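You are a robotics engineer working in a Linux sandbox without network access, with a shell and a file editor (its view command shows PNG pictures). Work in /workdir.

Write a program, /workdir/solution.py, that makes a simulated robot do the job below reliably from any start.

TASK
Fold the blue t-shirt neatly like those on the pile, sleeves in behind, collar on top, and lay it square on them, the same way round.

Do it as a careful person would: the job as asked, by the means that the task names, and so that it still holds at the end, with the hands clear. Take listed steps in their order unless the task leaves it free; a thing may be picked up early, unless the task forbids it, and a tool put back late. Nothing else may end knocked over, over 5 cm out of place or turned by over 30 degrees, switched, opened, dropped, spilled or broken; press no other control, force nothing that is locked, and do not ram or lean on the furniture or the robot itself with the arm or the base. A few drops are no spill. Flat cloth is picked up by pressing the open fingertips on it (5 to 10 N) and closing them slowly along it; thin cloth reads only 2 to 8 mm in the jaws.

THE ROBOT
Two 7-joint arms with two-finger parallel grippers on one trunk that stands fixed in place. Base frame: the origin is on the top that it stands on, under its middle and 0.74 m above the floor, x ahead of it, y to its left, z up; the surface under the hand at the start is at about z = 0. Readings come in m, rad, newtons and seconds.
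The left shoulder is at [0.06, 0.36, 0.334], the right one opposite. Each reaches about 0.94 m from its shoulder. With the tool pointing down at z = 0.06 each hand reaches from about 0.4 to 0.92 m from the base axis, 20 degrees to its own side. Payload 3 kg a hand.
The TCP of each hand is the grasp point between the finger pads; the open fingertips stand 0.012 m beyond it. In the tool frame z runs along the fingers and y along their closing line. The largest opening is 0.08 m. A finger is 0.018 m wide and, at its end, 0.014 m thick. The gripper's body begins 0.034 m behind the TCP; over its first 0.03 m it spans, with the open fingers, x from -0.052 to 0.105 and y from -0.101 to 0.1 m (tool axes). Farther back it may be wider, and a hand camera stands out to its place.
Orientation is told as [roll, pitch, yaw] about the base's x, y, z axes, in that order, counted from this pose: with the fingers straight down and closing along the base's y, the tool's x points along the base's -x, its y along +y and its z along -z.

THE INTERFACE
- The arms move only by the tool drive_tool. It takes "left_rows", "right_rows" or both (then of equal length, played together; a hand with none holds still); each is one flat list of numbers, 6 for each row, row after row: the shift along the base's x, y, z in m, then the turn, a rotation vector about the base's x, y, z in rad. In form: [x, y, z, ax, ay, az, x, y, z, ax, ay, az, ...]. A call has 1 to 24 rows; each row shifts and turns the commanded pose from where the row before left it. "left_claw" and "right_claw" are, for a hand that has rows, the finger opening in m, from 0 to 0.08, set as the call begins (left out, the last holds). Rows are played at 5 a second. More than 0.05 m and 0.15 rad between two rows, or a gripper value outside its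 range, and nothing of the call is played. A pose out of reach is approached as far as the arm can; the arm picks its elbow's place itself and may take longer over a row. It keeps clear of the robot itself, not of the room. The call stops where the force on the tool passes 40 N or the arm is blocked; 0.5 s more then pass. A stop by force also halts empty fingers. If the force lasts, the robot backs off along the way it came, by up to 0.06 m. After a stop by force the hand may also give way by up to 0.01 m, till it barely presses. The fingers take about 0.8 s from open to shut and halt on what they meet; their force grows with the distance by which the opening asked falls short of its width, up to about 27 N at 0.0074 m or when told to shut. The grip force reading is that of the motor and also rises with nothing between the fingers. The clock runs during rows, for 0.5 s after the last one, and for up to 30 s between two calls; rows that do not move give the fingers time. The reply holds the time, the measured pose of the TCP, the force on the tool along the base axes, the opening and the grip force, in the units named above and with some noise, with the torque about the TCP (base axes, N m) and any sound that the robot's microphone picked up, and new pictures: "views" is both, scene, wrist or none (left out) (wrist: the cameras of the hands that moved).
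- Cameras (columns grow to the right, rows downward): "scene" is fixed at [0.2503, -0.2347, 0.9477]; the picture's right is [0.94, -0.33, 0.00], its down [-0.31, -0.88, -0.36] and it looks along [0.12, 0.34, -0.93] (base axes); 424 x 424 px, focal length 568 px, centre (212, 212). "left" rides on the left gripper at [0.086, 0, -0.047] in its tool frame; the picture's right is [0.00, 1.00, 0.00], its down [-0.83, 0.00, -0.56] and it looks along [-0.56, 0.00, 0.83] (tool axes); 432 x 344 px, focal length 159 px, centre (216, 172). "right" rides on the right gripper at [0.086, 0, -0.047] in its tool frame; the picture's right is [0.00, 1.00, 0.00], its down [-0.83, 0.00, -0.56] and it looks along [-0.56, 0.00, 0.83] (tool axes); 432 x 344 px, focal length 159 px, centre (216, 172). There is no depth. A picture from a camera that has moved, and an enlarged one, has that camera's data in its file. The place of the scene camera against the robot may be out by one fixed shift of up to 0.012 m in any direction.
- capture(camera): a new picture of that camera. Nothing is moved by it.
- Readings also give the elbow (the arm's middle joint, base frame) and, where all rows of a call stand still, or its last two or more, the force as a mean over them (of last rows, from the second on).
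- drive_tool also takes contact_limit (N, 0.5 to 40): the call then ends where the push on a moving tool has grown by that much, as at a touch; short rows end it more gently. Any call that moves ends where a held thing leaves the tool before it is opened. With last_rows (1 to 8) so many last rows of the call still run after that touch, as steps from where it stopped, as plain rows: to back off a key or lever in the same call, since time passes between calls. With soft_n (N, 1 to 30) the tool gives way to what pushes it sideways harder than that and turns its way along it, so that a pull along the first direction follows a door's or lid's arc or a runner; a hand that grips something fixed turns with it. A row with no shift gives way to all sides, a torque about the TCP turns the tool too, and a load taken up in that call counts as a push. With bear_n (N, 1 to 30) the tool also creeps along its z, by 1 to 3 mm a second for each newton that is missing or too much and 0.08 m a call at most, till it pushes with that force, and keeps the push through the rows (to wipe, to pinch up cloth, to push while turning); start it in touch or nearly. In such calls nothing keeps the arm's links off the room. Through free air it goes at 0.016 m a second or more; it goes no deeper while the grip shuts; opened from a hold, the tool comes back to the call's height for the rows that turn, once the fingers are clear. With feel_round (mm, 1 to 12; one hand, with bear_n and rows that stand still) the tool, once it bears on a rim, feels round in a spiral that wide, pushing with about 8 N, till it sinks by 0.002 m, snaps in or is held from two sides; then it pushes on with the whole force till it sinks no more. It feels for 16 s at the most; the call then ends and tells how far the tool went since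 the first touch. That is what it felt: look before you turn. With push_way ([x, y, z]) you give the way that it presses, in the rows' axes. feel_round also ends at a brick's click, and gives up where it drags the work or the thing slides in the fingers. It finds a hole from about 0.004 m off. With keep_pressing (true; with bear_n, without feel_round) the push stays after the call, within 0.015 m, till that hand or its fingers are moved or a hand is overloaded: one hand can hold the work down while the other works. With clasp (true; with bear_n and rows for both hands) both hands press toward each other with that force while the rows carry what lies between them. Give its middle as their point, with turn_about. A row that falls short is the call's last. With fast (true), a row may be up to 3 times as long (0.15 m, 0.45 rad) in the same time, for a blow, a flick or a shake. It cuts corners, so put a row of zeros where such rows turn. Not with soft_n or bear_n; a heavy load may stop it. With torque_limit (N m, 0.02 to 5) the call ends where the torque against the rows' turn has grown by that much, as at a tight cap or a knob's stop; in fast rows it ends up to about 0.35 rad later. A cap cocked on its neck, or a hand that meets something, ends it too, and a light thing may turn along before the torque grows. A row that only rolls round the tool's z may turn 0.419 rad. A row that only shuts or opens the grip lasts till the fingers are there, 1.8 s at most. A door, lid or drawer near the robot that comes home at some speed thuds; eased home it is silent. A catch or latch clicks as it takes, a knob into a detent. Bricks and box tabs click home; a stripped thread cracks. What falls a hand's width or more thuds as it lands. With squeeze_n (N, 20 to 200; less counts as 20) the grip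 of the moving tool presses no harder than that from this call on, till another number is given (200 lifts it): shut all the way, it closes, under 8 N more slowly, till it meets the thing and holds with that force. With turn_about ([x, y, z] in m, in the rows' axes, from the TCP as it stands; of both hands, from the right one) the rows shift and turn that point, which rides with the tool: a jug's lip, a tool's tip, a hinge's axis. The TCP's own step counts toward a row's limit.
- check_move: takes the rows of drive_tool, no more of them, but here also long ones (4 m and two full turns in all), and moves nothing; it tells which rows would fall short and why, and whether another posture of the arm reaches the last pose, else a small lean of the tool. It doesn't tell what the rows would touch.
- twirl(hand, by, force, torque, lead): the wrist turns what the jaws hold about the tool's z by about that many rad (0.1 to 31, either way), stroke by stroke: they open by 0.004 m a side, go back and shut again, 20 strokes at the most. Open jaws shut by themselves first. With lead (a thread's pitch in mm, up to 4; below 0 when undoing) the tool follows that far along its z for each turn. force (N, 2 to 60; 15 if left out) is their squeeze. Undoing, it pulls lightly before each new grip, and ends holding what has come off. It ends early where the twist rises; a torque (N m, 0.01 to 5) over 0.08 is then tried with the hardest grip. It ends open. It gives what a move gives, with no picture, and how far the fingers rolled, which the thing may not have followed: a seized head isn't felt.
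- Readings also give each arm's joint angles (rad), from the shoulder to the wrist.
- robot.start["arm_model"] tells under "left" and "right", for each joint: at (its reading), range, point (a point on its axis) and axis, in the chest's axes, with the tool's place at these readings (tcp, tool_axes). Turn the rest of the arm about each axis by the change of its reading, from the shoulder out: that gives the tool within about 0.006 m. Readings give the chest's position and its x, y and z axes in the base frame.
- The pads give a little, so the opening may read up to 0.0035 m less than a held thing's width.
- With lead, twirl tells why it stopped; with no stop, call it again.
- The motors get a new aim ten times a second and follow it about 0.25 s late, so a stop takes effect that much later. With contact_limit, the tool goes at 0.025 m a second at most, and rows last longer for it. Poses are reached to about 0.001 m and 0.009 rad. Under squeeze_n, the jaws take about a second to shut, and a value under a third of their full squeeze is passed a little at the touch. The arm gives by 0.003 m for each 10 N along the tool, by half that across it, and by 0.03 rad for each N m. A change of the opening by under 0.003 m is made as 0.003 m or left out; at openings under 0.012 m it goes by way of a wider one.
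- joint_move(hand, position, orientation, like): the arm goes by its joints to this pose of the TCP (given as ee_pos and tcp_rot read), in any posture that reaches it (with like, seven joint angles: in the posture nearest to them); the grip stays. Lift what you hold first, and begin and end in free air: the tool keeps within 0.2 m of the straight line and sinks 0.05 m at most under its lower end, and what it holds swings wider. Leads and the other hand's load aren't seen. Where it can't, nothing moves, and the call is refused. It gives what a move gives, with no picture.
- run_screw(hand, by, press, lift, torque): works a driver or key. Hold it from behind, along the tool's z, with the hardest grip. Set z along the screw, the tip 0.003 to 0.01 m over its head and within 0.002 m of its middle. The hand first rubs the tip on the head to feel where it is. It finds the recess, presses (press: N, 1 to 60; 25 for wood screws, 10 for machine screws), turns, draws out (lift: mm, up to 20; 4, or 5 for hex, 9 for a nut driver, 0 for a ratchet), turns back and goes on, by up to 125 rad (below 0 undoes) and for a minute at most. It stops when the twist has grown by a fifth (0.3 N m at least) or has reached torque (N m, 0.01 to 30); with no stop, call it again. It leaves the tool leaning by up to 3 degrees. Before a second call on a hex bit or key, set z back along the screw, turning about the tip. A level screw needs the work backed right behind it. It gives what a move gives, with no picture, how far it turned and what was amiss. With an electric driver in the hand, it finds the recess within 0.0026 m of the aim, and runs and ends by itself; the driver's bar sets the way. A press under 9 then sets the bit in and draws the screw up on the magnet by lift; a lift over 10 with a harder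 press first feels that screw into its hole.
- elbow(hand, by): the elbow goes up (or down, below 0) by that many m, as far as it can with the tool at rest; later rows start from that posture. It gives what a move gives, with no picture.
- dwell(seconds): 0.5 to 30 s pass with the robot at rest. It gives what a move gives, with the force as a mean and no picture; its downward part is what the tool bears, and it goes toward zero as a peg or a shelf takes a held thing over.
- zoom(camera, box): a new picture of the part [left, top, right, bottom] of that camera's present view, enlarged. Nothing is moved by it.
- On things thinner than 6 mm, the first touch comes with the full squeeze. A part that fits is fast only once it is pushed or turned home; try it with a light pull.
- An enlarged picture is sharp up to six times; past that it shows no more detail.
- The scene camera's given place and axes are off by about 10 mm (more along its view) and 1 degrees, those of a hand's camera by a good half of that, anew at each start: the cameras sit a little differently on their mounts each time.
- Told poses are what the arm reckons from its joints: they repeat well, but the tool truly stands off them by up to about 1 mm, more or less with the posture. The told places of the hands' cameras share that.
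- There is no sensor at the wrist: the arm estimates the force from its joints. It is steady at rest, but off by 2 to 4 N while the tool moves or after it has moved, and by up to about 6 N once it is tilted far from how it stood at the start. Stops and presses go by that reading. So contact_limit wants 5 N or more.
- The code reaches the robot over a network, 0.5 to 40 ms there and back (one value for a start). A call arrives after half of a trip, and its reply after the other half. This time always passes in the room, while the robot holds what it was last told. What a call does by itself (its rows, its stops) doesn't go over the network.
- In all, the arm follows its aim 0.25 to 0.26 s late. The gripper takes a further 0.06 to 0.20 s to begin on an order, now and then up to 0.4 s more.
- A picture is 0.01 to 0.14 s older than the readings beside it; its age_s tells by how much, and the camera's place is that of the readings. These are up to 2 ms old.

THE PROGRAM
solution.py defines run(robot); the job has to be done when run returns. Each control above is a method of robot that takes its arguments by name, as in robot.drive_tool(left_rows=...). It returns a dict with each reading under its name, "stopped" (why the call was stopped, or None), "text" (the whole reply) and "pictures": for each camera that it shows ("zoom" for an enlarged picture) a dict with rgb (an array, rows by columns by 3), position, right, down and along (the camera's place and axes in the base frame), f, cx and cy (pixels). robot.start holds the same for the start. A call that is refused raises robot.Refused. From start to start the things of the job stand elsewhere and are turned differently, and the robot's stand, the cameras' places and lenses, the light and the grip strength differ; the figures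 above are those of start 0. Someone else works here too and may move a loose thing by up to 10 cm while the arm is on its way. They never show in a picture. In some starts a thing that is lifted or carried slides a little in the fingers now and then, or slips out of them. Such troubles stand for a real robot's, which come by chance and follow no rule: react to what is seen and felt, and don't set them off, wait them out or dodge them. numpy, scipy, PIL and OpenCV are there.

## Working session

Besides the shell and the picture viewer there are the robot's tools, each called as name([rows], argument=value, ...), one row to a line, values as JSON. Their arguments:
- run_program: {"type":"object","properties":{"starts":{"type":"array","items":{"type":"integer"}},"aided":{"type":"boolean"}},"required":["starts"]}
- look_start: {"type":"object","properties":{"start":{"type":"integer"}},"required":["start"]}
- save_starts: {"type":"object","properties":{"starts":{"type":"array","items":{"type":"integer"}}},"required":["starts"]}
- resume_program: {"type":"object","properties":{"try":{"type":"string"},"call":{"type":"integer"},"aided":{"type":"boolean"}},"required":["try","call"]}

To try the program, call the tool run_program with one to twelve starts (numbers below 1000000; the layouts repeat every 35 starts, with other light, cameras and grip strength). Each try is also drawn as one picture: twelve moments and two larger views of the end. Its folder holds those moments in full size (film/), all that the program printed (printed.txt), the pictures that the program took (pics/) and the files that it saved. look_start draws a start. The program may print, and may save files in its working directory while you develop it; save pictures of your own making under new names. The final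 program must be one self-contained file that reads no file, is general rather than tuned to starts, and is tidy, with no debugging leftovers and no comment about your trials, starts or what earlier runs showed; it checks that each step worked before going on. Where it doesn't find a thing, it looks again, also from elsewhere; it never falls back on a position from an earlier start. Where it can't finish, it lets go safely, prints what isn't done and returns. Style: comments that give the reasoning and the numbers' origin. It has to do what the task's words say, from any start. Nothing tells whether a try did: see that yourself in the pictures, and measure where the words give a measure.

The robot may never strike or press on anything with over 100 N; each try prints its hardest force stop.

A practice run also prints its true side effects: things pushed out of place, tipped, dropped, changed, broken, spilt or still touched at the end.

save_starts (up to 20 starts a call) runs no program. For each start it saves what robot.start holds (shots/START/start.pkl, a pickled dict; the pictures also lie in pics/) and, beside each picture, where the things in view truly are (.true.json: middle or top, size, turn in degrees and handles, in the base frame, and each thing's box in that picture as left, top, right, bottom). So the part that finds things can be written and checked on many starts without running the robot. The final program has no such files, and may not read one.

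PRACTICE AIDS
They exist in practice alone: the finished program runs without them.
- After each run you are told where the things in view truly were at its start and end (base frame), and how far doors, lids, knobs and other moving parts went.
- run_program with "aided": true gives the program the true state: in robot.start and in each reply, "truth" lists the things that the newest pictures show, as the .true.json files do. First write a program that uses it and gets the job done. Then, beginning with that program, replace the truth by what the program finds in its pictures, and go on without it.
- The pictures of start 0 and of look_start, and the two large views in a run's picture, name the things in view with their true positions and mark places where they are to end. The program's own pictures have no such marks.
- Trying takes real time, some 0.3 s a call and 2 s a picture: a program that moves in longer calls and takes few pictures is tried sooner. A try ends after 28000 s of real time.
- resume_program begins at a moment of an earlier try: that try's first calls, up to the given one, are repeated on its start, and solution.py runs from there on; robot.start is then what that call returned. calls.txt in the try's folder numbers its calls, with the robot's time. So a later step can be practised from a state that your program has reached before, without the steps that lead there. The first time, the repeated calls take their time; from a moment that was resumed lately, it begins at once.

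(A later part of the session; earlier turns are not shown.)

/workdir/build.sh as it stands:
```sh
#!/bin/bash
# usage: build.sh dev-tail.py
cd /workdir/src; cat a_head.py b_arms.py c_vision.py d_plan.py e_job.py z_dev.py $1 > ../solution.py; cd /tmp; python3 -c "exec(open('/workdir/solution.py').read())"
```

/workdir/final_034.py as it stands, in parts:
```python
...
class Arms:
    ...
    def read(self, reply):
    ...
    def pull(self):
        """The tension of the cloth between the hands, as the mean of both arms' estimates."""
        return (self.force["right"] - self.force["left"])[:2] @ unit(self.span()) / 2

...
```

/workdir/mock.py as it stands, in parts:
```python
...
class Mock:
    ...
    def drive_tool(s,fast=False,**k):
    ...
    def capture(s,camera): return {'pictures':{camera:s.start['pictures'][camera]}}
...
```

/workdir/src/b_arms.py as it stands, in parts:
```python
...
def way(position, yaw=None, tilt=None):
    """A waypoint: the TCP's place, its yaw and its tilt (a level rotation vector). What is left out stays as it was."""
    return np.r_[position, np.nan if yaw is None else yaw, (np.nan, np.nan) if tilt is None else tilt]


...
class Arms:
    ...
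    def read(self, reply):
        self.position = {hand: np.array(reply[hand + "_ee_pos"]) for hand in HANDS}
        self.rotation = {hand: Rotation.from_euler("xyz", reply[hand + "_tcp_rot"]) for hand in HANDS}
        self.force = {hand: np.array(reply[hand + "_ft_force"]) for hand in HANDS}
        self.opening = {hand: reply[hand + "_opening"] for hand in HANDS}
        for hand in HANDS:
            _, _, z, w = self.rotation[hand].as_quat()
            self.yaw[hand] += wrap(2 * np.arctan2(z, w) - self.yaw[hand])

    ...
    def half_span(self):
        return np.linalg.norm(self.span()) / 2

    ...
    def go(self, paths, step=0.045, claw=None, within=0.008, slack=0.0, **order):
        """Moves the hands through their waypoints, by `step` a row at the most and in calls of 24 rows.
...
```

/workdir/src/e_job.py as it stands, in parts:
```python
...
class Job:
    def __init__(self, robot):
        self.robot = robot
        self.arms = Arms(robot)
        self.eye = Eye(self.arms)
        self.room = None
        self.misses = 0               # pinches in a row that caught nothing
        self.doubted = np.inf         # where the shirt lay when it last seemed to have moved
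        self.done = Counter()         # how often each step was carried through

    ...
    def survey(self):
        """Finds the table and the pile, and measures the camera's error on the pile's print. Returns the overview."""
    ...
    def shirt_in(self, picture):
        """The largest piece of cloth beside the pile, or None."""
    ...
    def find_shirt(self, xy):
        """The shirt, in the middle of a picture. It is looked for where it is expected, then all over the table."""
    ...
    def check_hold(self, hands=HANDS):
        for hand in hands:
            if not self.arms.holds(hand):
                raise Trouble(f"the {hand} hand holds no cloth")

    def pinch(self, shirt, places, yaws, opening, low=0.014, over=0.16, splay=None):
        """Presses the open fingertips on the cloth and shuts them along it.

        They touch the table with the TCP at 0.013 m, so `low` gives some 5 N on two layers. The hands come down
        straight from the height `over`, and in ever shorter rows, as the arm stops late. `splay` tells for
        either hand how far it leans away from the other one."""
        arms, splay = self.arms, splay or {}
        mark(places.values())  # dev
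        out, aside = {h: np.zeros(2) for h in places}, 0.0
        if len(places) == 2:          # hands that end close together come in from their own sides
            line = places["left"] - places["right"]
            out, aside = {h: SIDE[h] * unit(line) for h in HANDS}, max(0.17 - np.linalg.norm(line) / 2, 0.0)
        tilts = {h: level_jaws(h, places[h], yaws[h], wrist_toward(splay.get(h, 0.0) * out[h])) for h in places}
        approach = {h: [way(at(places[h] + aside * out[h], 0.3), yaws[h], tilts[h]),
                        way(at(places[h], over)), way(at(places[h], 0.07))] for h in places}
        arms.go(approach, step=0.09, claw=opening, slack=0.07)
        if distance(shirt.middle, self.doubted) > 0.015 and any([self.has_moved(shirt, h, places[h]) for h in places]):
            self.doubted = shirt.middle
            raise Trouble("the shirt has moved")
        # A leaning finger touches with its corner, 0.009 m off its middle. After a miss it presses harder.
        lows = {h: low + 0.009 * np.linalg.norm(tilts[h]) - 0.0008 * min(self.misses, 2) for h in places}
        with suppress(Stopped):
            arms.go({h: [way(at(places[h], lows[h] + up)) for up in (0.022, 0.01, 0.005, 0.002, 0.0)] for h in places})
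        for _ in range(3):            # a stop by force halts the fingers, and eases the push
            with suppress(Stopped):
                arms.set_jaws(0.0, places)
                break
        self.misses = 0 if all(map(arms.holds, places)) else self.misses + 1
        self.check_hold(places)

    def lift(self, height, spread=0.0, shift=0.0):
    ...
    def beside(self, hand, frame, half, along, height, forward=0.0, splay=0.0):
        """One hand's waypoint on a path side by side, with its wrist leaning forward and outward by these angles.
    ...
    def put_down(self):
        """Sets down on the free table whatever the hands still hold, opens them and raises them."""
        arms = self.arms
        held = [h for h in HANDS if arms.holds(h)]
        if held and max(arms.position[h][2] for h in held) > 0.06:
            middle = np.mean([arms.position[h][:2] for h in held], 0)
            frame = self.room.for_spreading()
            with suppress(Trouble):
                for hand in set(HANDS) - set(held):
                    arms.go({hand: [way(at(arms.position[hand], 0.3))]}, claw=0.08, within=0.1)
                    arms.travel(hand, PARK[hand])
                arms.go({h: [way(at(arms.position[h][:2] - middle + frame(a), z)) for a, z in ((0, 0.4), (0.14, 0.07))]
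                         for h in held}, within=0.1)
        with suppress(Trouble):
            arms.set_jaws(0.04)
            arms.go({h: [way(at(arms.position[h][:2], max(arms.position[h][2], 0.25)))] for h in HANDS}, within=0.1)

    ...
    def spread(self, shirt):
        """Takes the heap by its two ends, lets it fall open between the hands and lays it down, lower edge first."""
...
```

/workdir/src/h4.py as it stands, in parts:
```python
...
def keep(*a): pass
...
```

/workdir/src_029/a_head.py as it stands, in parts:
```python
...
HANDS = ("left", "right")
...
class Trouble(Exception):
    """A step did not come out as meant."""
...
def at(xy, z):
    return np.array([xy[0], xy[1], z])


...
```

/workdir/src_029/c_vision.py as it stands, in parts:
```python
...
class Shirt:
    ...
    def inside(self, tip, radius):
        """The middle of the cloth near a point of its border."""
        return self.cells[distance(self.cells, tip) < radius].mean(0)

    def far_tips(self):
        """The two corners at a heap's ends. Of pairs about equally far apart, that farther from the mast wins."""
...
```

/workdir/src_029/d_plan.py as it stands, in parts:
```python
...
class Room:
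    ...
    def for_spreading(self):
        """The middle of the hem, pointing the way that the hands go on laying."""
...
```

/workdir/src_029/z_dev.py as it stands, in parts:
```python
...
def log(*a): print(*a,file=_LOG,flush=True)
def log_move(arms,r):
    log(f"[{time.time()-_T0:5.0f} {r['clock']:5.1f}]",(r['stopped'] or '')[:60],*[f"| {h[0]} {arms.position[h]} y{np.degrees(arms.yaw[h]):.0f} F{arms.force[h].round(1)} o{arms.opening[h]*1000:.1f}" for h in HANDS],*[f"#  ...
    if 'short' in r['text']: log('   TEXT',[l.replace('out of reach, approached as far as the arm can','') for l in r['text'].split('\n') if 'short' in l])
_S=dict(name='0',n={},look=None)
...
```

View /tmp/a.png

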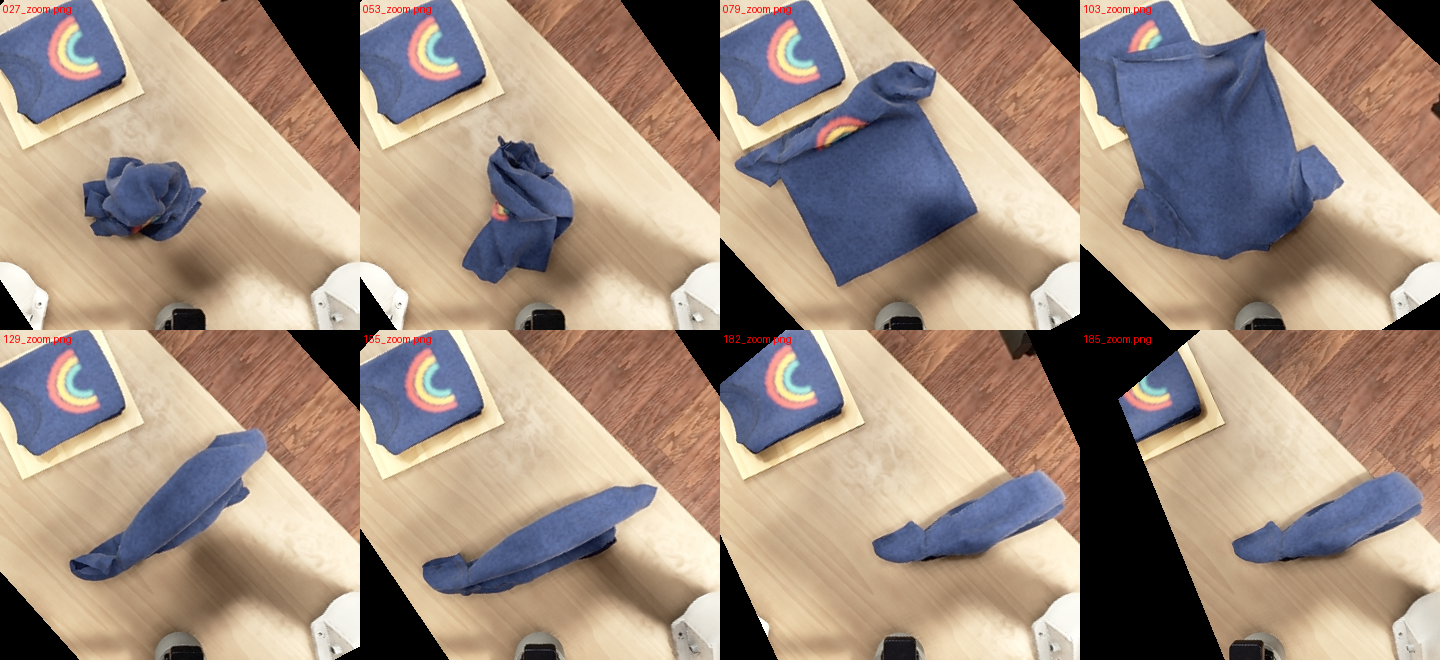

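```bash
cd /workdir && grep -n "# dev$" src/[a-e]_*.py | cut -c1-170; cat > src/t_first.py <<'E'
SNAPS=set()
def run(robot):
    job=Job(robot)
    shirt=job.shirt_in(job.survey()); shirt=job.find_shirt(shirt.middle)
    keep('look',None); _S['tag']='x'
    globals()['mark']=lambda *a:None
    log('tips',shirt.far_tips(),{h:shirt.inside(t,.023) for h,t in shirt.far_tips().items()})
    try: job.spread(shirt)
    except Trouble as t: print(t)
E
./build.sh t_first.py
```

```text
src/b_arms.py:152:        log_move(self, reply)  # dev
src/b_arms.py:190:            log("joint_move", hand); log_move(self, reply)  # dev
src/c_vision.py:195:        log("calibration", fit.x.round(4))  # dev
src/e_job.py:57:        log("pile", pile, self.room.pile, "table", table.far, np.degrees(bearing(table.out)), len(sightings))  # dev
src/e_job.py:71:        keep("look", picture)  # dev
src/e_job.py:91:        keep("pile" if z == PILE_TOP else "end", picture)  # dev
src/e_job.py:97:        keep("over" + hand[0], picture)  # dev
src/e_job.py:115:        mark(places.values())  # dev
src/e_job.py:192:        snap(self, "laid")  # dev
src/e_job.py:194:        snap(self, "open")  # dev
src/e_job.py:255:        log("hem", hem, distance(corners["left"], corners["right"]), "flat", frame)  # dev
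src/e_job.py:260:        snap(self, "lift")  # dev
src/e_job.py:261:        log("pull", arms.pull().round(1))  # dev
src/e_job.py:288:            _S["tag"] = _save("flat2", _S["look"])  # dev
src/e_job.py:292:            log("span", round(distance(place, arms.position["right"][:2]), 3), "flap", flap, "off", self.room.off_pile(place).round(3), self.room.table.b
src/e_job.py:321:            log("TROUBLE hem")  # dev
src/e_job.py:340:        log("strip at", frame, "half", round(arms.half_span(), 3))  # dev
src/e_job.py:341:        snap(self, "hang")  # dev
src/e_job.py:377:        log("last", along, z, tilt)  # dev
src/e_job.py:384:        log("strip", strip, "print", strip.local(shirt.chest.origin), "pile", pile)  # dev
src/e_job.py:397:            log("TROUBLE detour")  # dev
src/e_job.py:401:        log("roll", roll)  # dev
src/e_job.py:407:        snap(self, "hang")  # dev
src/e_job.py:430:        log("end out", out.round(3), "print", round(along, 3), round(across, 3), np.degrees(top.chest.angle - pile.angle).round())  # dev
src/e_job.py:445:            stage(step.__name__)  # dev
src/e_job.py:451:                log("TROUBLE", trouble); snap(self, "trouble")  # dev
src/e_job.py:469:    last_look(job)  # dev
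```

run_program(starts=[2286], aided=true)

```text
start 2286: the program ran to its end; ended at 50 s after 35 calls; force stops 0; side effects: none; picture: runs/036_start2286/film.png
truly, at the start (base frame, m): blue t-shirt middle [0.26, 0.076, 0.035], its own corners (two of the hem, then the upper outer ends) [[0.314, 0.023, 0.002], [0.261, 0.068, 0.001], [0.284, 0.18, 0.001], [0.247, -0.024, 0.001]], the middle of its top edge [0.209, 0.153, 0.002], 21% lying open; folded blue t-shirt middle [0.518, 0.234, 0.037], turned 26.0 degrees; folded blue t-shirt middle [0.519, 0.244, 0.016], turned 24.0 degrees; t-shirt board middle [0.518, 0.241, 0.003], turned 25.0 degrees
truly, at the end (base frame, m): blue t-shirt middle [0.378, 0.052, 0.007], its own corners (two of the hem, then the upper outer ends) [[0.282, -0.146, 0.002], [0.169, 0.142, 0.008], [0.377, 0.277, 0.013], [0.488, -0.118, -0.004]], the middle of its top edge [0.319, 0.046, 0.006], 61% lying open; folded blue t-shirt middle [0.518, 0.234, 0.037], turned 26.0 degrees; folded blue t-shirt middle [0.519, 0.244, 0.016], turned 24.0 degrees; t-shirt board middle [0.518, 0.241, 0.003], turned 25.0 degrees
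```

```bash
cd /workdir && grep -A12 "^tips" runs/036_start2286/log.txt | cut -c1-260; cat > solution.py <<'E'
def run(robot):
    s=robot.start
    print({k:s[k] for k in s if any(w in k for w in('ee_pos','tcp_rot','opening','ft_force','stopped','clock'))})
    print(s.get('text','')[:700])
    for c in ('right','left'): robot.capture(camera=c)
E
```

```text
tips {'left': array([0.288, 0.192]), 'right': array([ 0.276, -0.052])} {'left': array([0.28 , 0.182]), 'right': array([ 0.271, -0.04 ])}
[   35  28.0]  | l [0.281 0.182 0.07 ] y-44 F[-2.4 -0.2  1.5] o48.1 | r [ 0.272 -0.04   0.07 ] y88 F[-1.7 -1.1  0.2] o48.1 # [ 0.8 -0.  -0.2  3.  -0.   0.4 -0.1] s-0.00 # [ 0.3  0.2  0.6  2.8  0.3  0.2 -0.9] s-0.04
[   48  29.9]  | l [0.281 0.181 0.016] y-44 F[-1.2 -0.7  8.9] o48.1 | r [ 0.272 -0.04   0.015] y88 F[-2.4 -0.4  3.4] o47.8 # [ 0.6  0.3  0.1  3.   0.2 -0.1 -0.2] s0.00 # [ 0.9  0.4  0.1  2.7 -0.3  0.1 -0.3] s-0.02
[   82  35.5]  | l [0.281 0.181 0.017] y-44 F[-1.8 -3.3  7.8] o7.6 | r [ 0.271 -0.04   0.015] y88 F[-2.6 -1.2  3.6] o3.0 # [ 0.6  0.3  0.1  3.   0.2 -0.2 -0.2] s0.00 # [ 0.9  0.4  0.1  2.7 -0.3  0.1 -0.3] s-0.02
[   94  37.2]  | l [0.275 0.178 0.218] y-44 F[-1.1 -2.4 -1. ] o6.5 | r [ 0.265 -0.067  0.219] y88 F[-2.4 -1.9 -2.5] o3.0 # [ 0.9 -0.5 -0.2  2.9 -0.1  1.   0. ] s0.03 # [ 0.1 -0.5  0.8  2.8  0.8  0.9 -1.2] s0.12
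[  103  38.9]  | l [0.129 0.128 0.43 ] y-65 F[-2.4 -1.   0.2] o6.2 | r [ 0.256 -0.145  0.43 ] y115 F[-2.6  0.6 -1.4] o3.0 # [ 1.1 -0.8  0.   2.5  0.1  1.7  0. ] s-0.03 # [ 0.2 -0.9  0.4  2.5  0.3  1.6 -1.5] s0.15
[  121  42.2]  | l [0.1   0.189 0.431] y-65 F[-2.  -7.3 -0.1] o6.5 | r [ 0.284 -0.207  0.43 ] y115 F[-3.1  3.  -1.2] o3.0 # [ 1.1 -0.8  0.1  2.5  0.   2.1  0.1] s-0.04 # [ 0.2 -0.8  0.3  2.5  0.2  1.7 -1.7] s0.10
[  161  45.9]  | l [0.34  0.302 0.029] y-65 F[ 1.5 -3.   0.4] o6.5 | r [ 0.525 -0.095  0.029] y115 F[-2.2  0.1  1. ] o3.0 # [ 0.2  0.2  0.1  3.   0.6 -0.  -1.3] s-0.01 # [ 0.1  0.6  0.3  2.2 -0.5  0.4 -1.1] s-0.07
[  173  47.1]  | l [0.339 0.303 0.029] y-65 F[ 1.4 -1.9  0.4] o35.4 | r [ 0.525 -0.096  0.03 ] y115 F[-0.9 -1.   1.2] o34.8 # [ 0.2  0.2  0.2  3.   0.6 -0.1 -1.3] s-0.01 # [ 0.1  0.6  0.4  2.2 -0.5  0.4 -1.1] s-0.07
[  181  47.9]  | l [0.353 0.309 0.037] y-65 F[ 0.3 -0.2 -0.6] o35.4 | r [ 0.539 -0.089  0.037] y115 F[-2.4 -0.9 -0.1] o34.8 # [ 0.3  0.2  0.   3.   0.5 -0.  -1.3] s-0.02 # [ 0.1  0.6  0.4  2.2 -0.5  0.5 -1.2] s-0.07
[  204  49.7]  | l [0.353 0.31  0.251] y-65 F[-0.3 -1.2 -0.9] o35.4 | r [ 0.538 -0.089  0.251] y115 F[-2.7 -0.5  0. ] o34.8 # [ 0.6 -0.6 -0.4  2.8 -0.3  1.1 -0.7] s0.08 # [-0.1  0.1  0.6  2.2 -0.1  0.9 -1.4] s-0.02
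```

resume_program(try="035_start2286", call=28)

```text
start 2286: the program ran to its end; ended at 37 s after 2 calls; force stops 0; side effects: tee is still touched; picture: runs/037_start2286/film.png
truly, at the start (base frame, m): blue t-shirt middle [0.26, 0.076, 0.035], its own corners (two of the hem, then the upper outer ends) [[0.314, 0.023, 0.002], [0.261, 0.068, 0.001], [0.284, 0.18, 0.001], [0.247, -0.024, 0.001]], the middle of its top edge [0.209, 0.153, 0.002], 21% lying open; folded blue t-shirt middle [0.518, 0.234, 0.037], turned 26.0 degrees; folded blue t-shirt middle [0.519, 0.244, 0.016], turned 24.0 degrees; t-shirt board middle [0.518, 0.241, 0.003], turned 25.0 degrees
truly, at the end (base frame, m): blue t-shirt middle [0.265, 0.08, 0.029], its own corners (two of the hem, then the upper outer ends) [[0.315, 0.024, 0.002], [0.26, 0.078, 0.001], [0.289, 0.185, 0.001], [0.264, -0.025, 0.001]], the middle of its top edge [0.211, 0.156, 0.002], 21% lying open; folded blue t-shirt middle [0.518, 0.234, 0.037], turned 26.0 degrees; t-shirt board middle [0.518, 0.241, 0.003], turned 25.0 degrees; folded blue t-shirt middle [0.519, 0.244, 0.016], turned 24.0 degrees
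{'stopped': None, 'clock': 36.8, 'left_ee_pos': [0.2814, 0.1805, 0.0169], 'left_tcp_rot': [-0.003, -0.004, -0.759], 'left_ft_force': [-1.0, -2.7, 6.1], 'left_opening': 0.0046, 'right_ee_pos': [0.2713, -0.0404, 0.0154], 'right_tcp_rot': [0.003, 0.0, 1.531], 'right_ft_force': [-2.7, -1.5, 0.9], 'right_opening': 0.0046}
clock: 36.8
left_ee_pos: [0.2814, 0.1805, 0.0169]
left_tcp_rot: [-0.003, -0.004, -0.759]
left_ft_force: [-1.0, -2.7, 6.1]
left_mean force: [-0.95, -2.47, 6.17]
left_ft_torque: [-0.12, -0.05, 0.06]
left_opening: 0.0046
left_grip_force: 22.1
left_joint angles: [0.613, 0.281, 0.131, 2.993, 0.246, -0.138, -0.264]
left_elbow: [0.19, 0.256, 0.6149]
right_ee_pos: [0.2713, -0.0404, 0.0154]
right_tcp_rot: [0.003, 0.0, 1.531]
right_ft_force: [-2.7, -1.5, 0.9]
right_mean force: [-2.56, -1.3, 1.12]
right_ft_torque: [0.02, -0.38, -0.1]
right_opening: 0.0046
right_grip_force: 2.9
right_joint angles: [0.836, 0.367, 0.075, 2.707, -0.314, 0.075, -0.311]
right_elbow: [0.1831, -0.2151, 0.6001]
left joints allo
```

resume_program(try="035_start2286", call=30)

```text
start 2286: the program ran to its end; ended at 40 s after 2 calls; force stops 0; side effects: tee is still touched; picture: runs/038_start2286/film.png
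truly, at the start (base frame, m): blue t-shirt middle [0.26, 0.076, 0.035], its own corners (two of the hem, then the upper outer ends) [[0.314, 0.023, 0.002], [0.261, 0.068, 0.001], [0.284, 0.18, 0.001], [0.247, -0.024, 0.001]], the middle of its top edge [0.209, 0.153, 0.002], 21% lying open; folded blue t-shirt middle [0.518, 0.234, 0.037], turned 26.0 degrees; folded blue t-shirt middle [0.519, 0.244, 0.016], turned 24.0 degrees; t-shirt board middle [0.518, 0.241, 0.003], turned 25.0 degrees
truly, at the end (base frame, m): blue t-shirt middle [0.187, -0.011, 0.305], its own corners (two of the hem, then the upper outer ends) [[0.272, -0.15, 0.16], [0.105, 0.058, 0.146], [0.133, 0.131, 0.411], [0.266, -0.146, 0.393]], the middle of its top edge [0.131, -0.01, 0.258], 21% lying open
{'stopped': None, 'clock': 40.4, 'left_ee_pos': [0.1285, 0.1277, 0.4295], 'left_tcp_rot': [-0.115, 0.262, -1.149], 'left_ft_force': [-0.1, -2.5, 2.6], 'left_opening': 0.0046, 'right_ee_pos': [0.2556, -0.1447, 0.4294], 'right_tcp_rot': [0.084, 0.04, 2.007], 'right_ft_force': [-2.0, -1.3, -1.0], 'right_opening': 0.0046}
clock: 40.4
left_ee_pos: [0.1285, 0.1277, 0.4295]
left_tcp_rot: [-0.115, 0.262, -1.149]
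left_ft_force: [-0.1, -2.5, 2.6]
left_ft_torque: [0.19, -0.07, -0.06]
left_opening: 0.0046
left_grip_force: 21.6
left_joint angles: [1.138, -0.848, 0.024, 2.513, 0.136, 1.735, 0.024]
left_elbow: [-0.018, 0.525, 0.605]
right_ee_pos: [0.2556, -0.1447, 0.4294]
right_tcp_rot: [0.084, 0.04, 2.007]
right_ft_force: [-2.0, -1.3, -1.0]
right_ft_torque: [0.06, -0.31, -0.02]
right_opening: 0.0046
right_grip_force: 3.2
right_joint angles: [0.201, -0.906, 0.438, 2.489, 0.304, 1.599, -1.545]
right_elbow: [-0.1459, -0.366, 0.588]
left joints allow a turn about the tool's z of: [4.887, -3.142]
right joints allow a turn a
```

```bash
cd /workdir && cat > solution.py <<'E'
import numpy as np
def show(t,r): print(t,r['clock'],r['stopped'],[(r[h+'_opening'],r[h+'_grip_force'],r[h+'_ft_force']) for h in('left','right')])
def run(robot):
    s=robot.start; show('start',s)
    r=robot.drive_tool(left_rows=[0]*6,right_rows=[0]*6,left_claw=0.0,right_claw=0.0); show('again',r)
    r=robot.dwell(seconds=1); show('dwell',r)
    d=np.subtract(s['left_ee_pos'],s['right_ee_pos']); d[2]=0; d/=np.linalg.norm(d)
    for k in range(7):
        r=robot.drive_tool(left_rows=list(d*.01)+[0]*3,right_rows=list(-d*.01)+[0]*3); show(k,r)
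        if r['right_opening']<.0005: print(r['text'][-400:]); break
E
```

```text
(no output)
```

resume_program(try="035_start2286", call=30)

```text
start 2286: the program ran to its end; ended at 48 s after 9 calls; force stops 0; side effects: tee is still touched; picture: runs/039_start2286/film.png
truly, at the start (base frame, m): blue t-shirt middle [0.26, 0.076, 0.035], its own corners (two of the hem, then the upper outer ends) [[0.314, 0.023, 0.002], [0.261, 0.068, 0.001], [0.284, 0.18, 0.001], [0.247, -0.024, 0.001]], the middle of its top edge [0.209, 0.153, 0.002], 21% lying open; folded blue t-shirt middle [0.518, 0.234, 0.037], turned 26.0 degrees; folded blue t-shirt middle [0.519, 0.244, 0.016], turned 24.0 degrees; t-shirt board middle [0.518, 0.241, 0.003], turned 25.0 degrees
truly, at the end (base frame, m): blue t-shirt middle [0.185, 0.001, 0.333], its own corners (two of the hem, then the upper outer ends) [[0.264, -0.121, 0.164], [0.11, 0.121, 0.167], [0.103, 0.194, 0.411], [0.291, -0.206, 0.39]], the middle of its top edge [0.168, 0.0, 0.281], 15% lying open
start 40.4 None [(0.0046, 21.6, [-0.1, -2.5, 2.6]), (0.0046, 3.2, [-2.0, -1.3, -1.0])]
again 41.1 None [(0.0046, 22.0, [0.0, -2.5, 2.1]), (0.0046, 3.0, [-2.0, -1.5, -1.2])]
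dwell 42.6 None [(0.0046, 22.0, [-0.1, -2.3, 1.9]), (0.0046, 3.7, [-2.0, -1.6, -0.9])]
0 43.3 None [(0.0046, 21.9, [0.3, -3.4, 0.9]), (0.0046, 3.0, [-3.6, -0.6, -0.6])]
1 44.0 None [(0.0046, 21.5, [-1.1, -2.4, 0.4]), (0.0046, 3.2, [-2.6, 0.1, -0.6])]
2 44.7 None [(0.0046, 21.6, [-0.1, -3.5, 1.2]), (0.0046, 3.5, [-2.4, 0.4, -1.8])]
3 45.5 None [(0.0046, 22.5, [-0.9, -3.5, 0.1]), (0.0046, 3.4, [-3.3, -0.4, -1.4])]
4 46.2 None [(0.0046, 22.3, [-0.3, -3.0, 0.3]), (0.0046, 3.2, [-2.8, -0.2, -0.1])]
5 46.9 None [(0.0046, 21.4, [-1.2, -4.4, 0.0]), (0.0046, 4.0, [-2.8, 1.2, -0.7])]
6 47.6 None [(0.0046, 21.9, [-1.3, -3.7, 0.9]), (0.0043, 2.6, [-2.8, 0.4, -0.3])]
```

```bash
cd /workdir && cat > solution.py <<'E'
def run(robot):
    s=robot.start
    print([(h,s[h+'_ee_pos'],s[h+'_opening'],s[h+'_grip_force'],s[h+'_ft_force']) for h in('left','right')],s['stopped'])
    print([l for l in s['text'].split('\n') if not l.startswith(('left_','right_'))])
E
```

```text
(no output)
```

resume_program(try="035_start2286", call=31)

```text
start 2286: the program ran to its end; ended at 44 s after 0 calls; force stops 0; side effects: tee is still touched; picture: runs/040_start2286/film.png
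truly, at the start (base frame, m): blue t-shirt middle [0.26, 0.076, 0.035], its own corners (two of the hem, then the upper outer ends) [[0.314, 0.023, 0.002], [0.261, 0.068, 0.001], [0.284, 0.18, 0.001], [0.247, -0.024, 0.001]], the middle of its top edge [0.209, 0.153, 0.002], 21% lying open; folded blue t-shirt middle [0.518, 0.234, 0.037], turned 26.0 degrees; folded blue t-shirt middle [0.519, 0.244, 0.016], turned 24.0 degrees; t-shirt board middle [0.518, 0.241, 0.003], turned 25.0 degrees
truly, at the end (base frame, m): blue t-shirt middle [0.067, 0.232, 0.183], its own corners (two of the hem, then the upper outer ends) [[0.081, 0.229, 0.007], [0.047, 0.257, 0.142], [0.105, 0.2, 0.414], [0.014, 0.206, 0.001]], the middle of its top edge [0.06, 0.271, 0.186], 9% lying open
[('left', [0.0992, 0.1904, 0.4296], 0.0043, 21.6, [-4.1, -2.9, -0.4]), ('right', [0.2852, -0.2078, 0.4295], 0.0, 17.1, [-3.7, -0.4, 0.0])] stopped in row 4 (right hand): the held thing left the tool; the commanded pose is now the measured one
['clock: 43.9', "left joints allow a turn about the tool's z of: [5.061, -3.142]", "right joints allow a turn about the tool's z of: [3.142, -3.491]", 'chest position: [-0.0001, 0.0003, 0.334]', 'chest axes: [[1.0, 0.0, 0.0], [0.0, 1.0, 0.0], [0.0, 0.0, 1.0]]', 'stopped in row 4 (right hand): the held thing left the tool; the commanded pose is now the measured one']
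```

```bash
cd /workdir && sed -i 's/ o{arms.opening\[h\]\*1000:.1f}"/ o{arms.opening[h]*1000:.1f} g{r[h+"_grip_force"]}"/' src/z_dev.py && sed -i "s/g{r\[h+\"_grip_force\"\]}/g{r[h+'_grip_force']}/" src/z_dev.py && grep -c "_grip_force" src/z_dev.py && ./build.sh t_first.py
```

```text
1
```

run_program(starts=[11,46,81,116,8,17,2,12], aided=true)

```text
start 11: the program ran to its end; ended at 48 s after 35 calls; force stops 0; side effects: none; picture: runs/041_start11/film.png
truly, at the start (base frame, m): blue t-shirt middle [0.26, 0.076, 0.035], its own corners (two of the hem, then the upper outer ends) [[0.314, 0.023, 0.002], [0.261, 0.068, 0.001], [0.284, 0.18, 0.001], [0.247, -0.024, 0.001]], the middle of its top edge [0.209, 0.153, 0.002], 21% lying open; folded blue t-shirt middle [0.518, 0.234, 0.037], turned 26.0 degrees; folded blue t-shirt middle [0.519, 0.244, 0.016], turned 24.0 degrees; t-shirt board middle [0.518, 0.241, 0.003], turned 25.0 degrees
truly, at the end (base frame, m): blue t-shirt middle [0.389, 0.044, 0.007], its own corners (two of the hem, then the upper outer ends) [[0.29, -0.133, 0.003], [0.184, 0.138, 0.008], [0.377, 0.267, 0.006], [0.505, -0.103, -0.015]], the middle of its top edge [0.33, 0.036, 0.006], 59% lying open; folded blue t-shirt middle [0.518, 0.234, 0.037], turned 26.0 degrees; folded blue t-shirt middle [0.519, 0.244, 0.016], turned 24.0 degrees; t-shirt board middle [0.518, 0.241, 0.003], turned 25.0 degrees

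start 46: the program ran to its end; ended at 47 s after 35 calls; force stops 0; side effects: none; picture: runs/041_start46/film.png
truly, at the start (base frame, m): blue t-shirt middle [0.26, 0.076, 0.035], its own corners (two of the hem, then the upper outer ends) [[0.314, 0.023, 0.002], [0.261, 0.068, 0.001], [0.284, 0.18, 0.001], [0.247, -0.024, 0.001]], the middle of its top edge [0.209, 0.153, 0.002], 21% lying open; folded blue t-shirt middle [0.518, 0.234, 0.037], turned 26.0 degrees; folded blue t-shirt middle [0.519, 0.244, 0.016], turned 24.0 degrees; t-shirt board middle [0.518, 0.241, 0.003], turned 25.0 degrees
truly, at the end (base frame, m): blue t-shirt middle [0.381, 0.05, 0.007], its own corners (two of the hem, then the upper outer ends) [[0.294, -0.139, 0.008], [0.173, 0.142, 0.005], [0.374, 0.277, 0.009], [0.483, -0.134, -0.021]], the middle of its top edge [0.322, 0.044, 0.006], 61% lying open; folded blue t-shirt middle [0.518, 0.234, 0.037], turned 26.0 degrees; folded blue t-shirt middle [0.519, 0.244, 0.016], turned 24.0 degrees; t-shirt board middle [0.518, 0.241, 0.003], turned 25.0 degrees

start 81: the program ran to its end; ended at 47 s after 35 calls; force stops 0; side effects: none; picture: runs/041_start81/film.png
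truly, at the start (base frame, m): blue t-shirt middle [0.26, 0.076, 0.035], its own corners (two of the hem, then the upper outer ends) [[0.314, 0.023, 0.002], [0.261, 0.068, 0.001], [0.284, 0.18, 0.001], [0.247, -0.024, 0.001]], the middle of its top edge [0.209, 0.153, 0.002], 21% lying open; folded blue t-shirt middle [0.518, 0.234, 0.037], turned 26.0 degrees; folded blue t-shirt middle [0.519, 0.244, 0.016], turned 24.0 degrees; t-shirt board middle [0.518, 0.241, 0.003], turned 25.0 degrees
truly, at the end (base frame, m): blue t-shirt middle [0.359, 0.094, 0.007], its own corners (two of the hem, then the upper outer ends) [[0.315, -0.124, 0.003], [0.137, 0.135, 0.004], [0.346, 0.304, 0.001], [0.508, -0.056, 0.001]], the middle of its top edge [0.301, 0.075, 0.006], 62% lying open; folded blue t-shirt middle [0.518, 0.234, 0.037], turned 26.0 degrees; folded blue t-shirt middle [0.519, 0.244, 0.016], turned 24.0 degrees; t-shirt board middle [0.518, 0.241, 0.003], turned 25.0 degrees

start 116: the program ran to its end; ended at 49 s after 35 calls; force stops 0; side effects: none; picture: runs/041_start116/film.png
truly, at the start (base frame, m): blue t-shirt middle [0.26, 0.076, 0.035], its own corners (two of the hem, then the upper outer ends) [[0.314, 0.023, 0.002], [0.261, 0.068, 0.001], [0.284, 0.18, 0.001], [0.247, -0.024, 0.001]], the middle of its top edge [0.209, 0.153, 0.002], 21% lying open; folded blue t-shirt middle [0.518, 0.234, 0.037], turned 26.0 degrees; folded blue t-shirt middle [0.519, 0.244, 0.016], turned 24.0 degrees; t-shirt board middle [0.518, 0.241, 0.003], turned 25.0 degrees
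truly, at the end (base frame, m): blue t-shirt middle [0.387, 0.038, 0.007], its own corners (two of the hem, then the upper outer ends) [[0.295, -0.134, 0.002], [0.183, 0.138, 0.008], [0.389, 0.256, 0.015], [0.477, -0.125, -0.027]], the middle of its top edge [0.328, 0.037, 0.006], 59% lying open; folded blue t-shirt middle [0.518, 0.234, 0.037], turned 26.0 degrees; folded blue t-shirt middle [0.519, 0.244, 0.016], turned 24.0 degrees; t-shirt board middle [0.518, 0.241, 0.003], turned 25.0 degrees

start 8: the program ran to its end; ended at 53 s after 35 calls; force stops 0; side effects: none; picture: runs/041_start8/film.png
truly, at the start (base frame, m): blue t-shirt middle [0.223, 0.094, 0.035], its own corners (two of the hem, then the upper outer ends) [[0.283, 0.049, 0.002], [0.226, 0.086, 0.001], [0.235, 0.2, 0.001], [0.222, -0.007, 0.001]], the middle of its top edge [0.164, 0.165, 0.002], 21% lying open; folded blue t-shirt middle [0.541, 0.245, 0.037], turned 69.0 degrees; folded blue t-shirt middle [0.535, 0.257, 0.016], turned 67.0 degrees; t-shirt board middle [0.536, 0.25, 0.003], turned 68.0 degrees
truly, at the end (base frame, m): blue t-shirt middle [0.366, 0.094, 0.007], its own corners (two of the hem, then the upper outer ends) [[0.31, -0.113, 0.002], [0.14, 0.131, 0.007], [0.364, 0.297, 0.012], [0.512, -0.083, 0.005]], the middle of its top edge [0.31, 0.075, 0.006], 63% lying open; folded blue t-shirt middle [0.541, 0.245, 0.037], turned 69.0 degrees; folded blue t-shirt middle [0.535, 0.257, 0.016], turned 67.0 degrees; t-shirt board middle [0.536, 0.25, 0.003], turned 68.0 degrees

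start 17: the program ran to its end; ended at 52 s after 35 calls; force stops 0; side effects: none; picture: runs/041_start17/film.png
truly, at the start (base frame, m): blue t-shirt middle [0.255, 0.08, 0.035], its own corners (two of the hem, then the upper outer ends) [[0.325, 0.051, 0.002], [0.26, 0.072, 0.001], [0.239, 0.185, 0.001], [0.28, -0.018, 0.001]], the middle of its top edge [0.18, 0.133, 0.002], 21% lying open; folded blue t-shirt middle [0.502, 0.227, 0.037], turned 42.0 degrees; folded blue t-shirt middle [0.503, 0.242, 0.016], turned 40.0 degrees; t-shirt board middle [0.5, 0.234, 0.003], turned 41.0 degrees
truly, at the end (base frame, m): blue t-shirt middle [0.378, 0.054, 0.009], its own corners (two of the hem, then the upper outer ends) [[0.301, -0.132, 0.004], [0.173, 0.14, 0.004], [0.36, 0.282, 0.012], [0.503, -0.128, 0.002]], the middle of its top edge [0.32, 0.047, 0.006], 59% lying open; folded blue t-shirt middle [0.502, 0.227, 0.037], turned 42.0 degrees; folded blue t-shirt middle [0.503, 0.242, 0.016], turned 40.0 degrees; t-shirt board middle [0.5, 0.234, 0.003], turned 41.0 degrees

start 2: the program ran to its end; ended at 49 s after 35 calls; force stops 0; side effects: none; picture: runs/041_start2/film.png
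truly, at the start (base frame, m): blue t-shirt middle [0.253, 0.055, 0.035], its own corners (two of the hem, then the upper outer ends) [[0.287, -0.012, 0.002], [0.251, 0.047, 0.001], [0.309, 0.146, 0.001], [0.208, -0.035, 0.001]], the middle of its top edge [0.23, 0.145, 0.002], 21% lying open; folded blue t-shirt middle [0.549, 0.193, 0.037], turned 42.0 degrees; folded blue t-shirt middle [0.549, 0.208, 0.016], turned 40.0 degrees; t-shirt board middle [0.547, 0.2, 0.003], turned 41.0 degrees
truly, at the end (base frame, m): blue t-shirt middle [0.359, 0.076, 0.007], its own corners (two of the hem, then the upper outer ends) [[0.282, -0.133, 0.007], [0.14, 0.139, 0.008], [0.368, 0.28, 0.016], [0.488, -0.116, 0.009]], the middle of its top edge [0.301, 0.062, 0.006], 63% lying open; folded blue t-shirt middle [0.549, 0.193, 0.037], turned 42.0 degrees; folded blue t-shirt middle [0.549, 0.208, 0.016], turned 40.0 degrees; t-shirt board middle [0.547, 0.2, 0.003], turned 41.0 degrees

start 12: the program ran to its end; ended at 45 s after 35 calls; force stops 0; side effects: none; picture: runs/041_start12/film.png
truly, at the start (base frame, m): blue t-shirt middle [0.281, 0.046, 0.035], its own corners (two of the hem, then the upper outer ends) [[0.348, 0.01, 0.002], [0.285, 0.038, 0.001], [0.275, 0.153, 0.001], [0.296, -0.054, 0.001]], the middle of its top edge [0.211, 0.106, 0.002], 21% lying open; folded blue t-shirt middle [0.596, 0.249, 0.037], turned 59.0 degrees; folded blue t-shirt middle [0.586, 0.258, 0.016], turned 56.0 degrees; t-shirt board middle [0.592, 0.256, 0.003], turned 58.0 degrees
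truly, at the end (base frame, m): blue t-shirt middle [0.417, 0.076, 0.005], its own corners (two of the hem, then the upper outer ends) [[0.332, -0.11, 0.009], [0.198, 0.147, 0.008], [0.398, 0.305, 0.001], [0.518, -0.096, -0.042]], the middle of its top edge [0.359, 0.063, 0.006], 62% lying open; folded blue t-shirt middle [0.596, 0.249, 0.037], turned 59.0 degrees; folded blue t-shirt middle [0.586, 0.258, 0.016], turned 56.0 degrees; t-shirt board middle [0.592, 0.256, 0.003], turned 58.0 degrees
```

```bash
cd /workdir && cp final_034.py solution.py
python3 - <<'E'
import glob,re,numpy as np
for d in sorted(glob.glob('runs/041_start*')):
    L=open(d+'/log.txt').read().split('tips')[1].split('\n')[1:]
    L=[l for l in L if '| l' in l]
    def P(l):
        m=re.findall(r'\| . \[(.*?)\] y.*?F\[(.*?)\] o([\d.-]+) g([\d.-]+)',l); return [(np.array(a.split(),float),np.array(f.split(),float),float(o),float(g)) for a,f,o,g in m]
    R=[P(l) for l in L]; s=R[5]; u=s[0][0]-s[1][0]; n=np.linalg.norm(u); u/=n; pull=lambda r:(r[1][1]-r[0][1])@u/2
    print(d[14:],'| press',R[1][0][1][2],R[1][1][1][2],'| pinch',[r[2:] for r in R[2]],'stretched',[r[2:] for r in s],'span %.3f pull %.1f -> %.1f'%(n,pull(R[4]),pull(s)))
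E
```

```text
11 | press 6.6 2.1 | pinch [(3.1, 43.3), (3.7, 43.1)] stretched [(2.7, 42.9), (3.7, 43.3)] span 0.435 pull 0.4 -> 8.4
116 | press 5.3 2.2 | pinch [(3.9, 24.1), (3.9, 23.8)] stretched [(3.5, 24.3), (3.9, 23.8)] span 0.436 pull -0.2 -> 8.8
12 | press 6.4 3.2 | pinch [(4.6, 22.8), (3.7, 23.2)] stretched [(4.6, 23.0), (3.5, 23.5)] span 0.437 pull -0.6 -> 5.0
17 | press 7.6 1.5 | pinch [(3.8, 45.0), (3.0, 45.1)] stretched [(3.7, 44.3), (2.9, 45.1)] span 0.437 pull -0.2 -> 7.6
2 | press 6.2 0.3 | pinch [(3.8, 42.9), (3.5, 42.5)] stretched [(3.8, 43.4), (3.5, 43.4)] span 0.436 pull -0.7 -> 7.3
46 | press 8.0 2.1 | pinch [(4.5, 29.4), (3.6, 29.4)] stretched [(4.2, 30.1), (3.4, 29.9)] span 0.435 pull -1.0 -> 5.8
8 | press 7.6 2.0 | pinch [(4.0, 31.7), (3.5, 31.9)] stretched [(3.7, 32.3), (3.5, 32.3)] span 0.438 pull -0.6 -> 6.1
81 | press 9.2 2.6 | pinch [(4.4, 31.8), (3.7, 32.0)] stretched [(4.3, 32.1), (3.6, 31.5)] span 0.435 pull 0.0 -> 6.5
```

```bash
cd /workdir && cat > solution.py <<'E'
def show(t,r): print(t,r['clock'],r['stopped'],[(r[h+'_opening'],r[h+'_grip_force'],r[h+'_ft_force'][2]) for h in('left','right')])
def run(robot):
    def both(dz,**k):
        rows=sum(([0,0,d,0,0,0] for d in dz),[]); return robot.drive_tool(left_rows=rows,right_rows=rows,**k)
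    show('start',robot.start)
    for k in range(2):
        show('open',both([0],left_claw=.04,right_claw=.04)); both([.04,.04,.04],left_claw=.048,right_claw=.048)
        show('down',both([-.045,-.045,-.02,-.005,-.003,-.002])); show('shut',both([0],left_claw=0.,right_claw=0.))
E
```

```text
(no output)
```

resume_program(try="035_start2286", call=28)

```text
start 2286: the program ran to its end; ended at 55 s after 8 calls; force stops 0; side effects: tee is still touched; picture: runs/042_start2286/film.png
truly, at the start (base frame, m): blue t-shirt middle [0.26, 0.076, 0.035], its own corners (two of the hem, then the upper outer ends) [[0.314, 0.023, 0.002], [0.261, 0.068, 0.001], [0.284, 0.18, 0.001], [0.247, -0.024, 0.001]], the middle of its top edge [0.209, 0.153, 0.002], 21% lying open; folded blue t-shirt middle [0.518, 0.234, 0.037], turned 26.0 degrees; folded blue t-shirt middle [0.519, 0.244, 0.016], turned 24.0 degrees; t-shirt board middle [0.518, 0.241, 0.003], turned 25.0 degrees
truly, at the end (base frame, m): blue t-shirt middle [0.274, 0.088, 0.027], its own corners (two of the hem, then the upper outer ends) [[0.317, 0.025, 0.002], [0.268, 0.094, 0.002], [0.286, 0.178, 0.002], [0.268, -0.026, 0.0]], the middle of its top edge [0.216, 0.159, 0.002], 22% lying open; folded blue t-shirt middle [0.518, 0.234, 0.037], turned 26.0 degrees; t-shirt board middle [0.518, 0.241, 0.003], turned 25.0 degrees; folded blue t-shirt middle [0.519, 0.244, 0.016], turned 24.0 degrees
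start 36.8 None [(0.0046, 22.1, 6.1), (0.0046, 2.9, 0.9)]
open 38.8 None [(0.0394, 0.1, -0.1), (0.0394, 0.1, 2.0)]
down 45.8 None [(0.0475, 0.3, 4.6), (0.0475, 0.1, 2.4)]
shut 47.6 None [(0.0054, 15.6, 4.6), (0.0038, 21.6, 3.9)]
open 49.5 None [(0.0402, 0.1, 0.5), (0.0397, 0.0, 2.7)]
down 52.5 None [(0.0483, 0.2, 5.4), (0.0475, 0.0, -0.1)]
shut 55.4 None [(0.0049, 15.9, 3.5), (0.0043, 21.8, 1.0)]
```

```bash
cd /workdir && cp -r src src_034 && python3 - <<'E'
def edit(p,pairs):
    s=open(p).read()
    for a,b in pairs:
        assert s.count(a)==1,(s.count(a),a); s=s.replace(a,b)
    open(p,'w').write(s)
edit('src/b_arms.py',[("""        self.opening = {hand: reply[hand + "_opening"] for hand in HANDS}
""","""        self.opening = {hand: reply[hand + "_opening"] for hand in HANDS}
        self.grip = {hand: reply[hand + "_grip_force"] for hand in HANDS}
""")])
edit('src/e_job.py',[("""        self.misses = 0 if all(map(arms.holds, places)) else self.misses + 1
        self.check_hold(places)
""","""        # The cloth will pull with up to 10 N. A grip that is too weak for that is taken anew, twice at the most.
        weak = self.misses < 2 and min(arms.grip[h] for h in places) < 12.0
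        self.misses = 0 if all(map(arms.holds, places)) and not weak else self.misses + 1
        self.check_hold(places)
        if weak:
            raise Trouble("the grip is weak")
"""),
("# pinches in a row that caught nothing","# pinches in a row that did not hold"),
('''        """Sets down on the free table whatever the hands still hold, opens them and raises them."""
''','''        """Sets down on the free table whatever the hands still hold, opens them and raises them.

        A single hand draws the shirt out toward its own side, so that left and right are not swapped next time."""
'''),
("""            middle = np.mean([arms.position[h][:2] for h in held], 0)
            frame = self.room.for_spreading()
""","""            frame, half = self.room.for_spreading(), arms.half_span()
            profile = [(half, 0.0, 0.4), (half, 0.14, 0.07)]
            if len(held) == 1:
                profile = [(0.0, 0.04, 0.52), (-0.16, 0.04, 0.5), (-0.13, 0.04, 0.42), (0.17, 0.03, 0.04)]
"""),
("""                arms.go({h: [way(at(arms.position[h][:2] - middle + frame(a), z)) for a, z in ((0, 0.4), (0.14, 0.07))]
                         for h in held}, within=0.1)
""","""                arms.go({h: [self.beside(h, frame, *point) for point in profile] for h in held}, within=0.1)
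""")])
E
sed -n '/def put_down/,/the steps/p' src/e_job.py
```

```text
    def put_down(self):
        """Sets down on the free table whatever the hands still hold, opens them and raises them.

        A single hand draws the shirt out toward its own side, so that left and right are not swapped next time."""
        arms = self.arms
        held = [h for h in HANDS if arms.holds(h)]
        if held and max(arms.position[h][2] for h in held) > 0.06:
            frame, half = self.room.for_spreading(), arms.half_span()
            profile = [(half, 0.0, 0.4), (half, 0.14, 0.07)]
            if len(held) == 1:
                profile = [(0.0, 0.04, 0.52), (-0.16, 0.04, 0.5), (-0.13, 0.04, 0.42), (0.17, 0.03, 0.04)]
            with suppress(Trouble):
                for hand in set(HANDS) - set(held):
                    arms.go({hand: [way(at(arms.position[hand], 0.3))]}, claw=0.08, within=0.1)
                    arms.travel(hand, PARK[hand])
                arms.go({h: [self.beside(h, frame, *point) for point in profile] for h in held}, within=0.1)
        with suppress(Trouble):
            arms.set_jaws(0.04)
            arms.go({h: [way(at(arms.position[h][:2], max(arms.position[h][2], 0.25)))] for h in HANDS}, within=0.1)

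    # ------------------------------------------------------------ the steps
```

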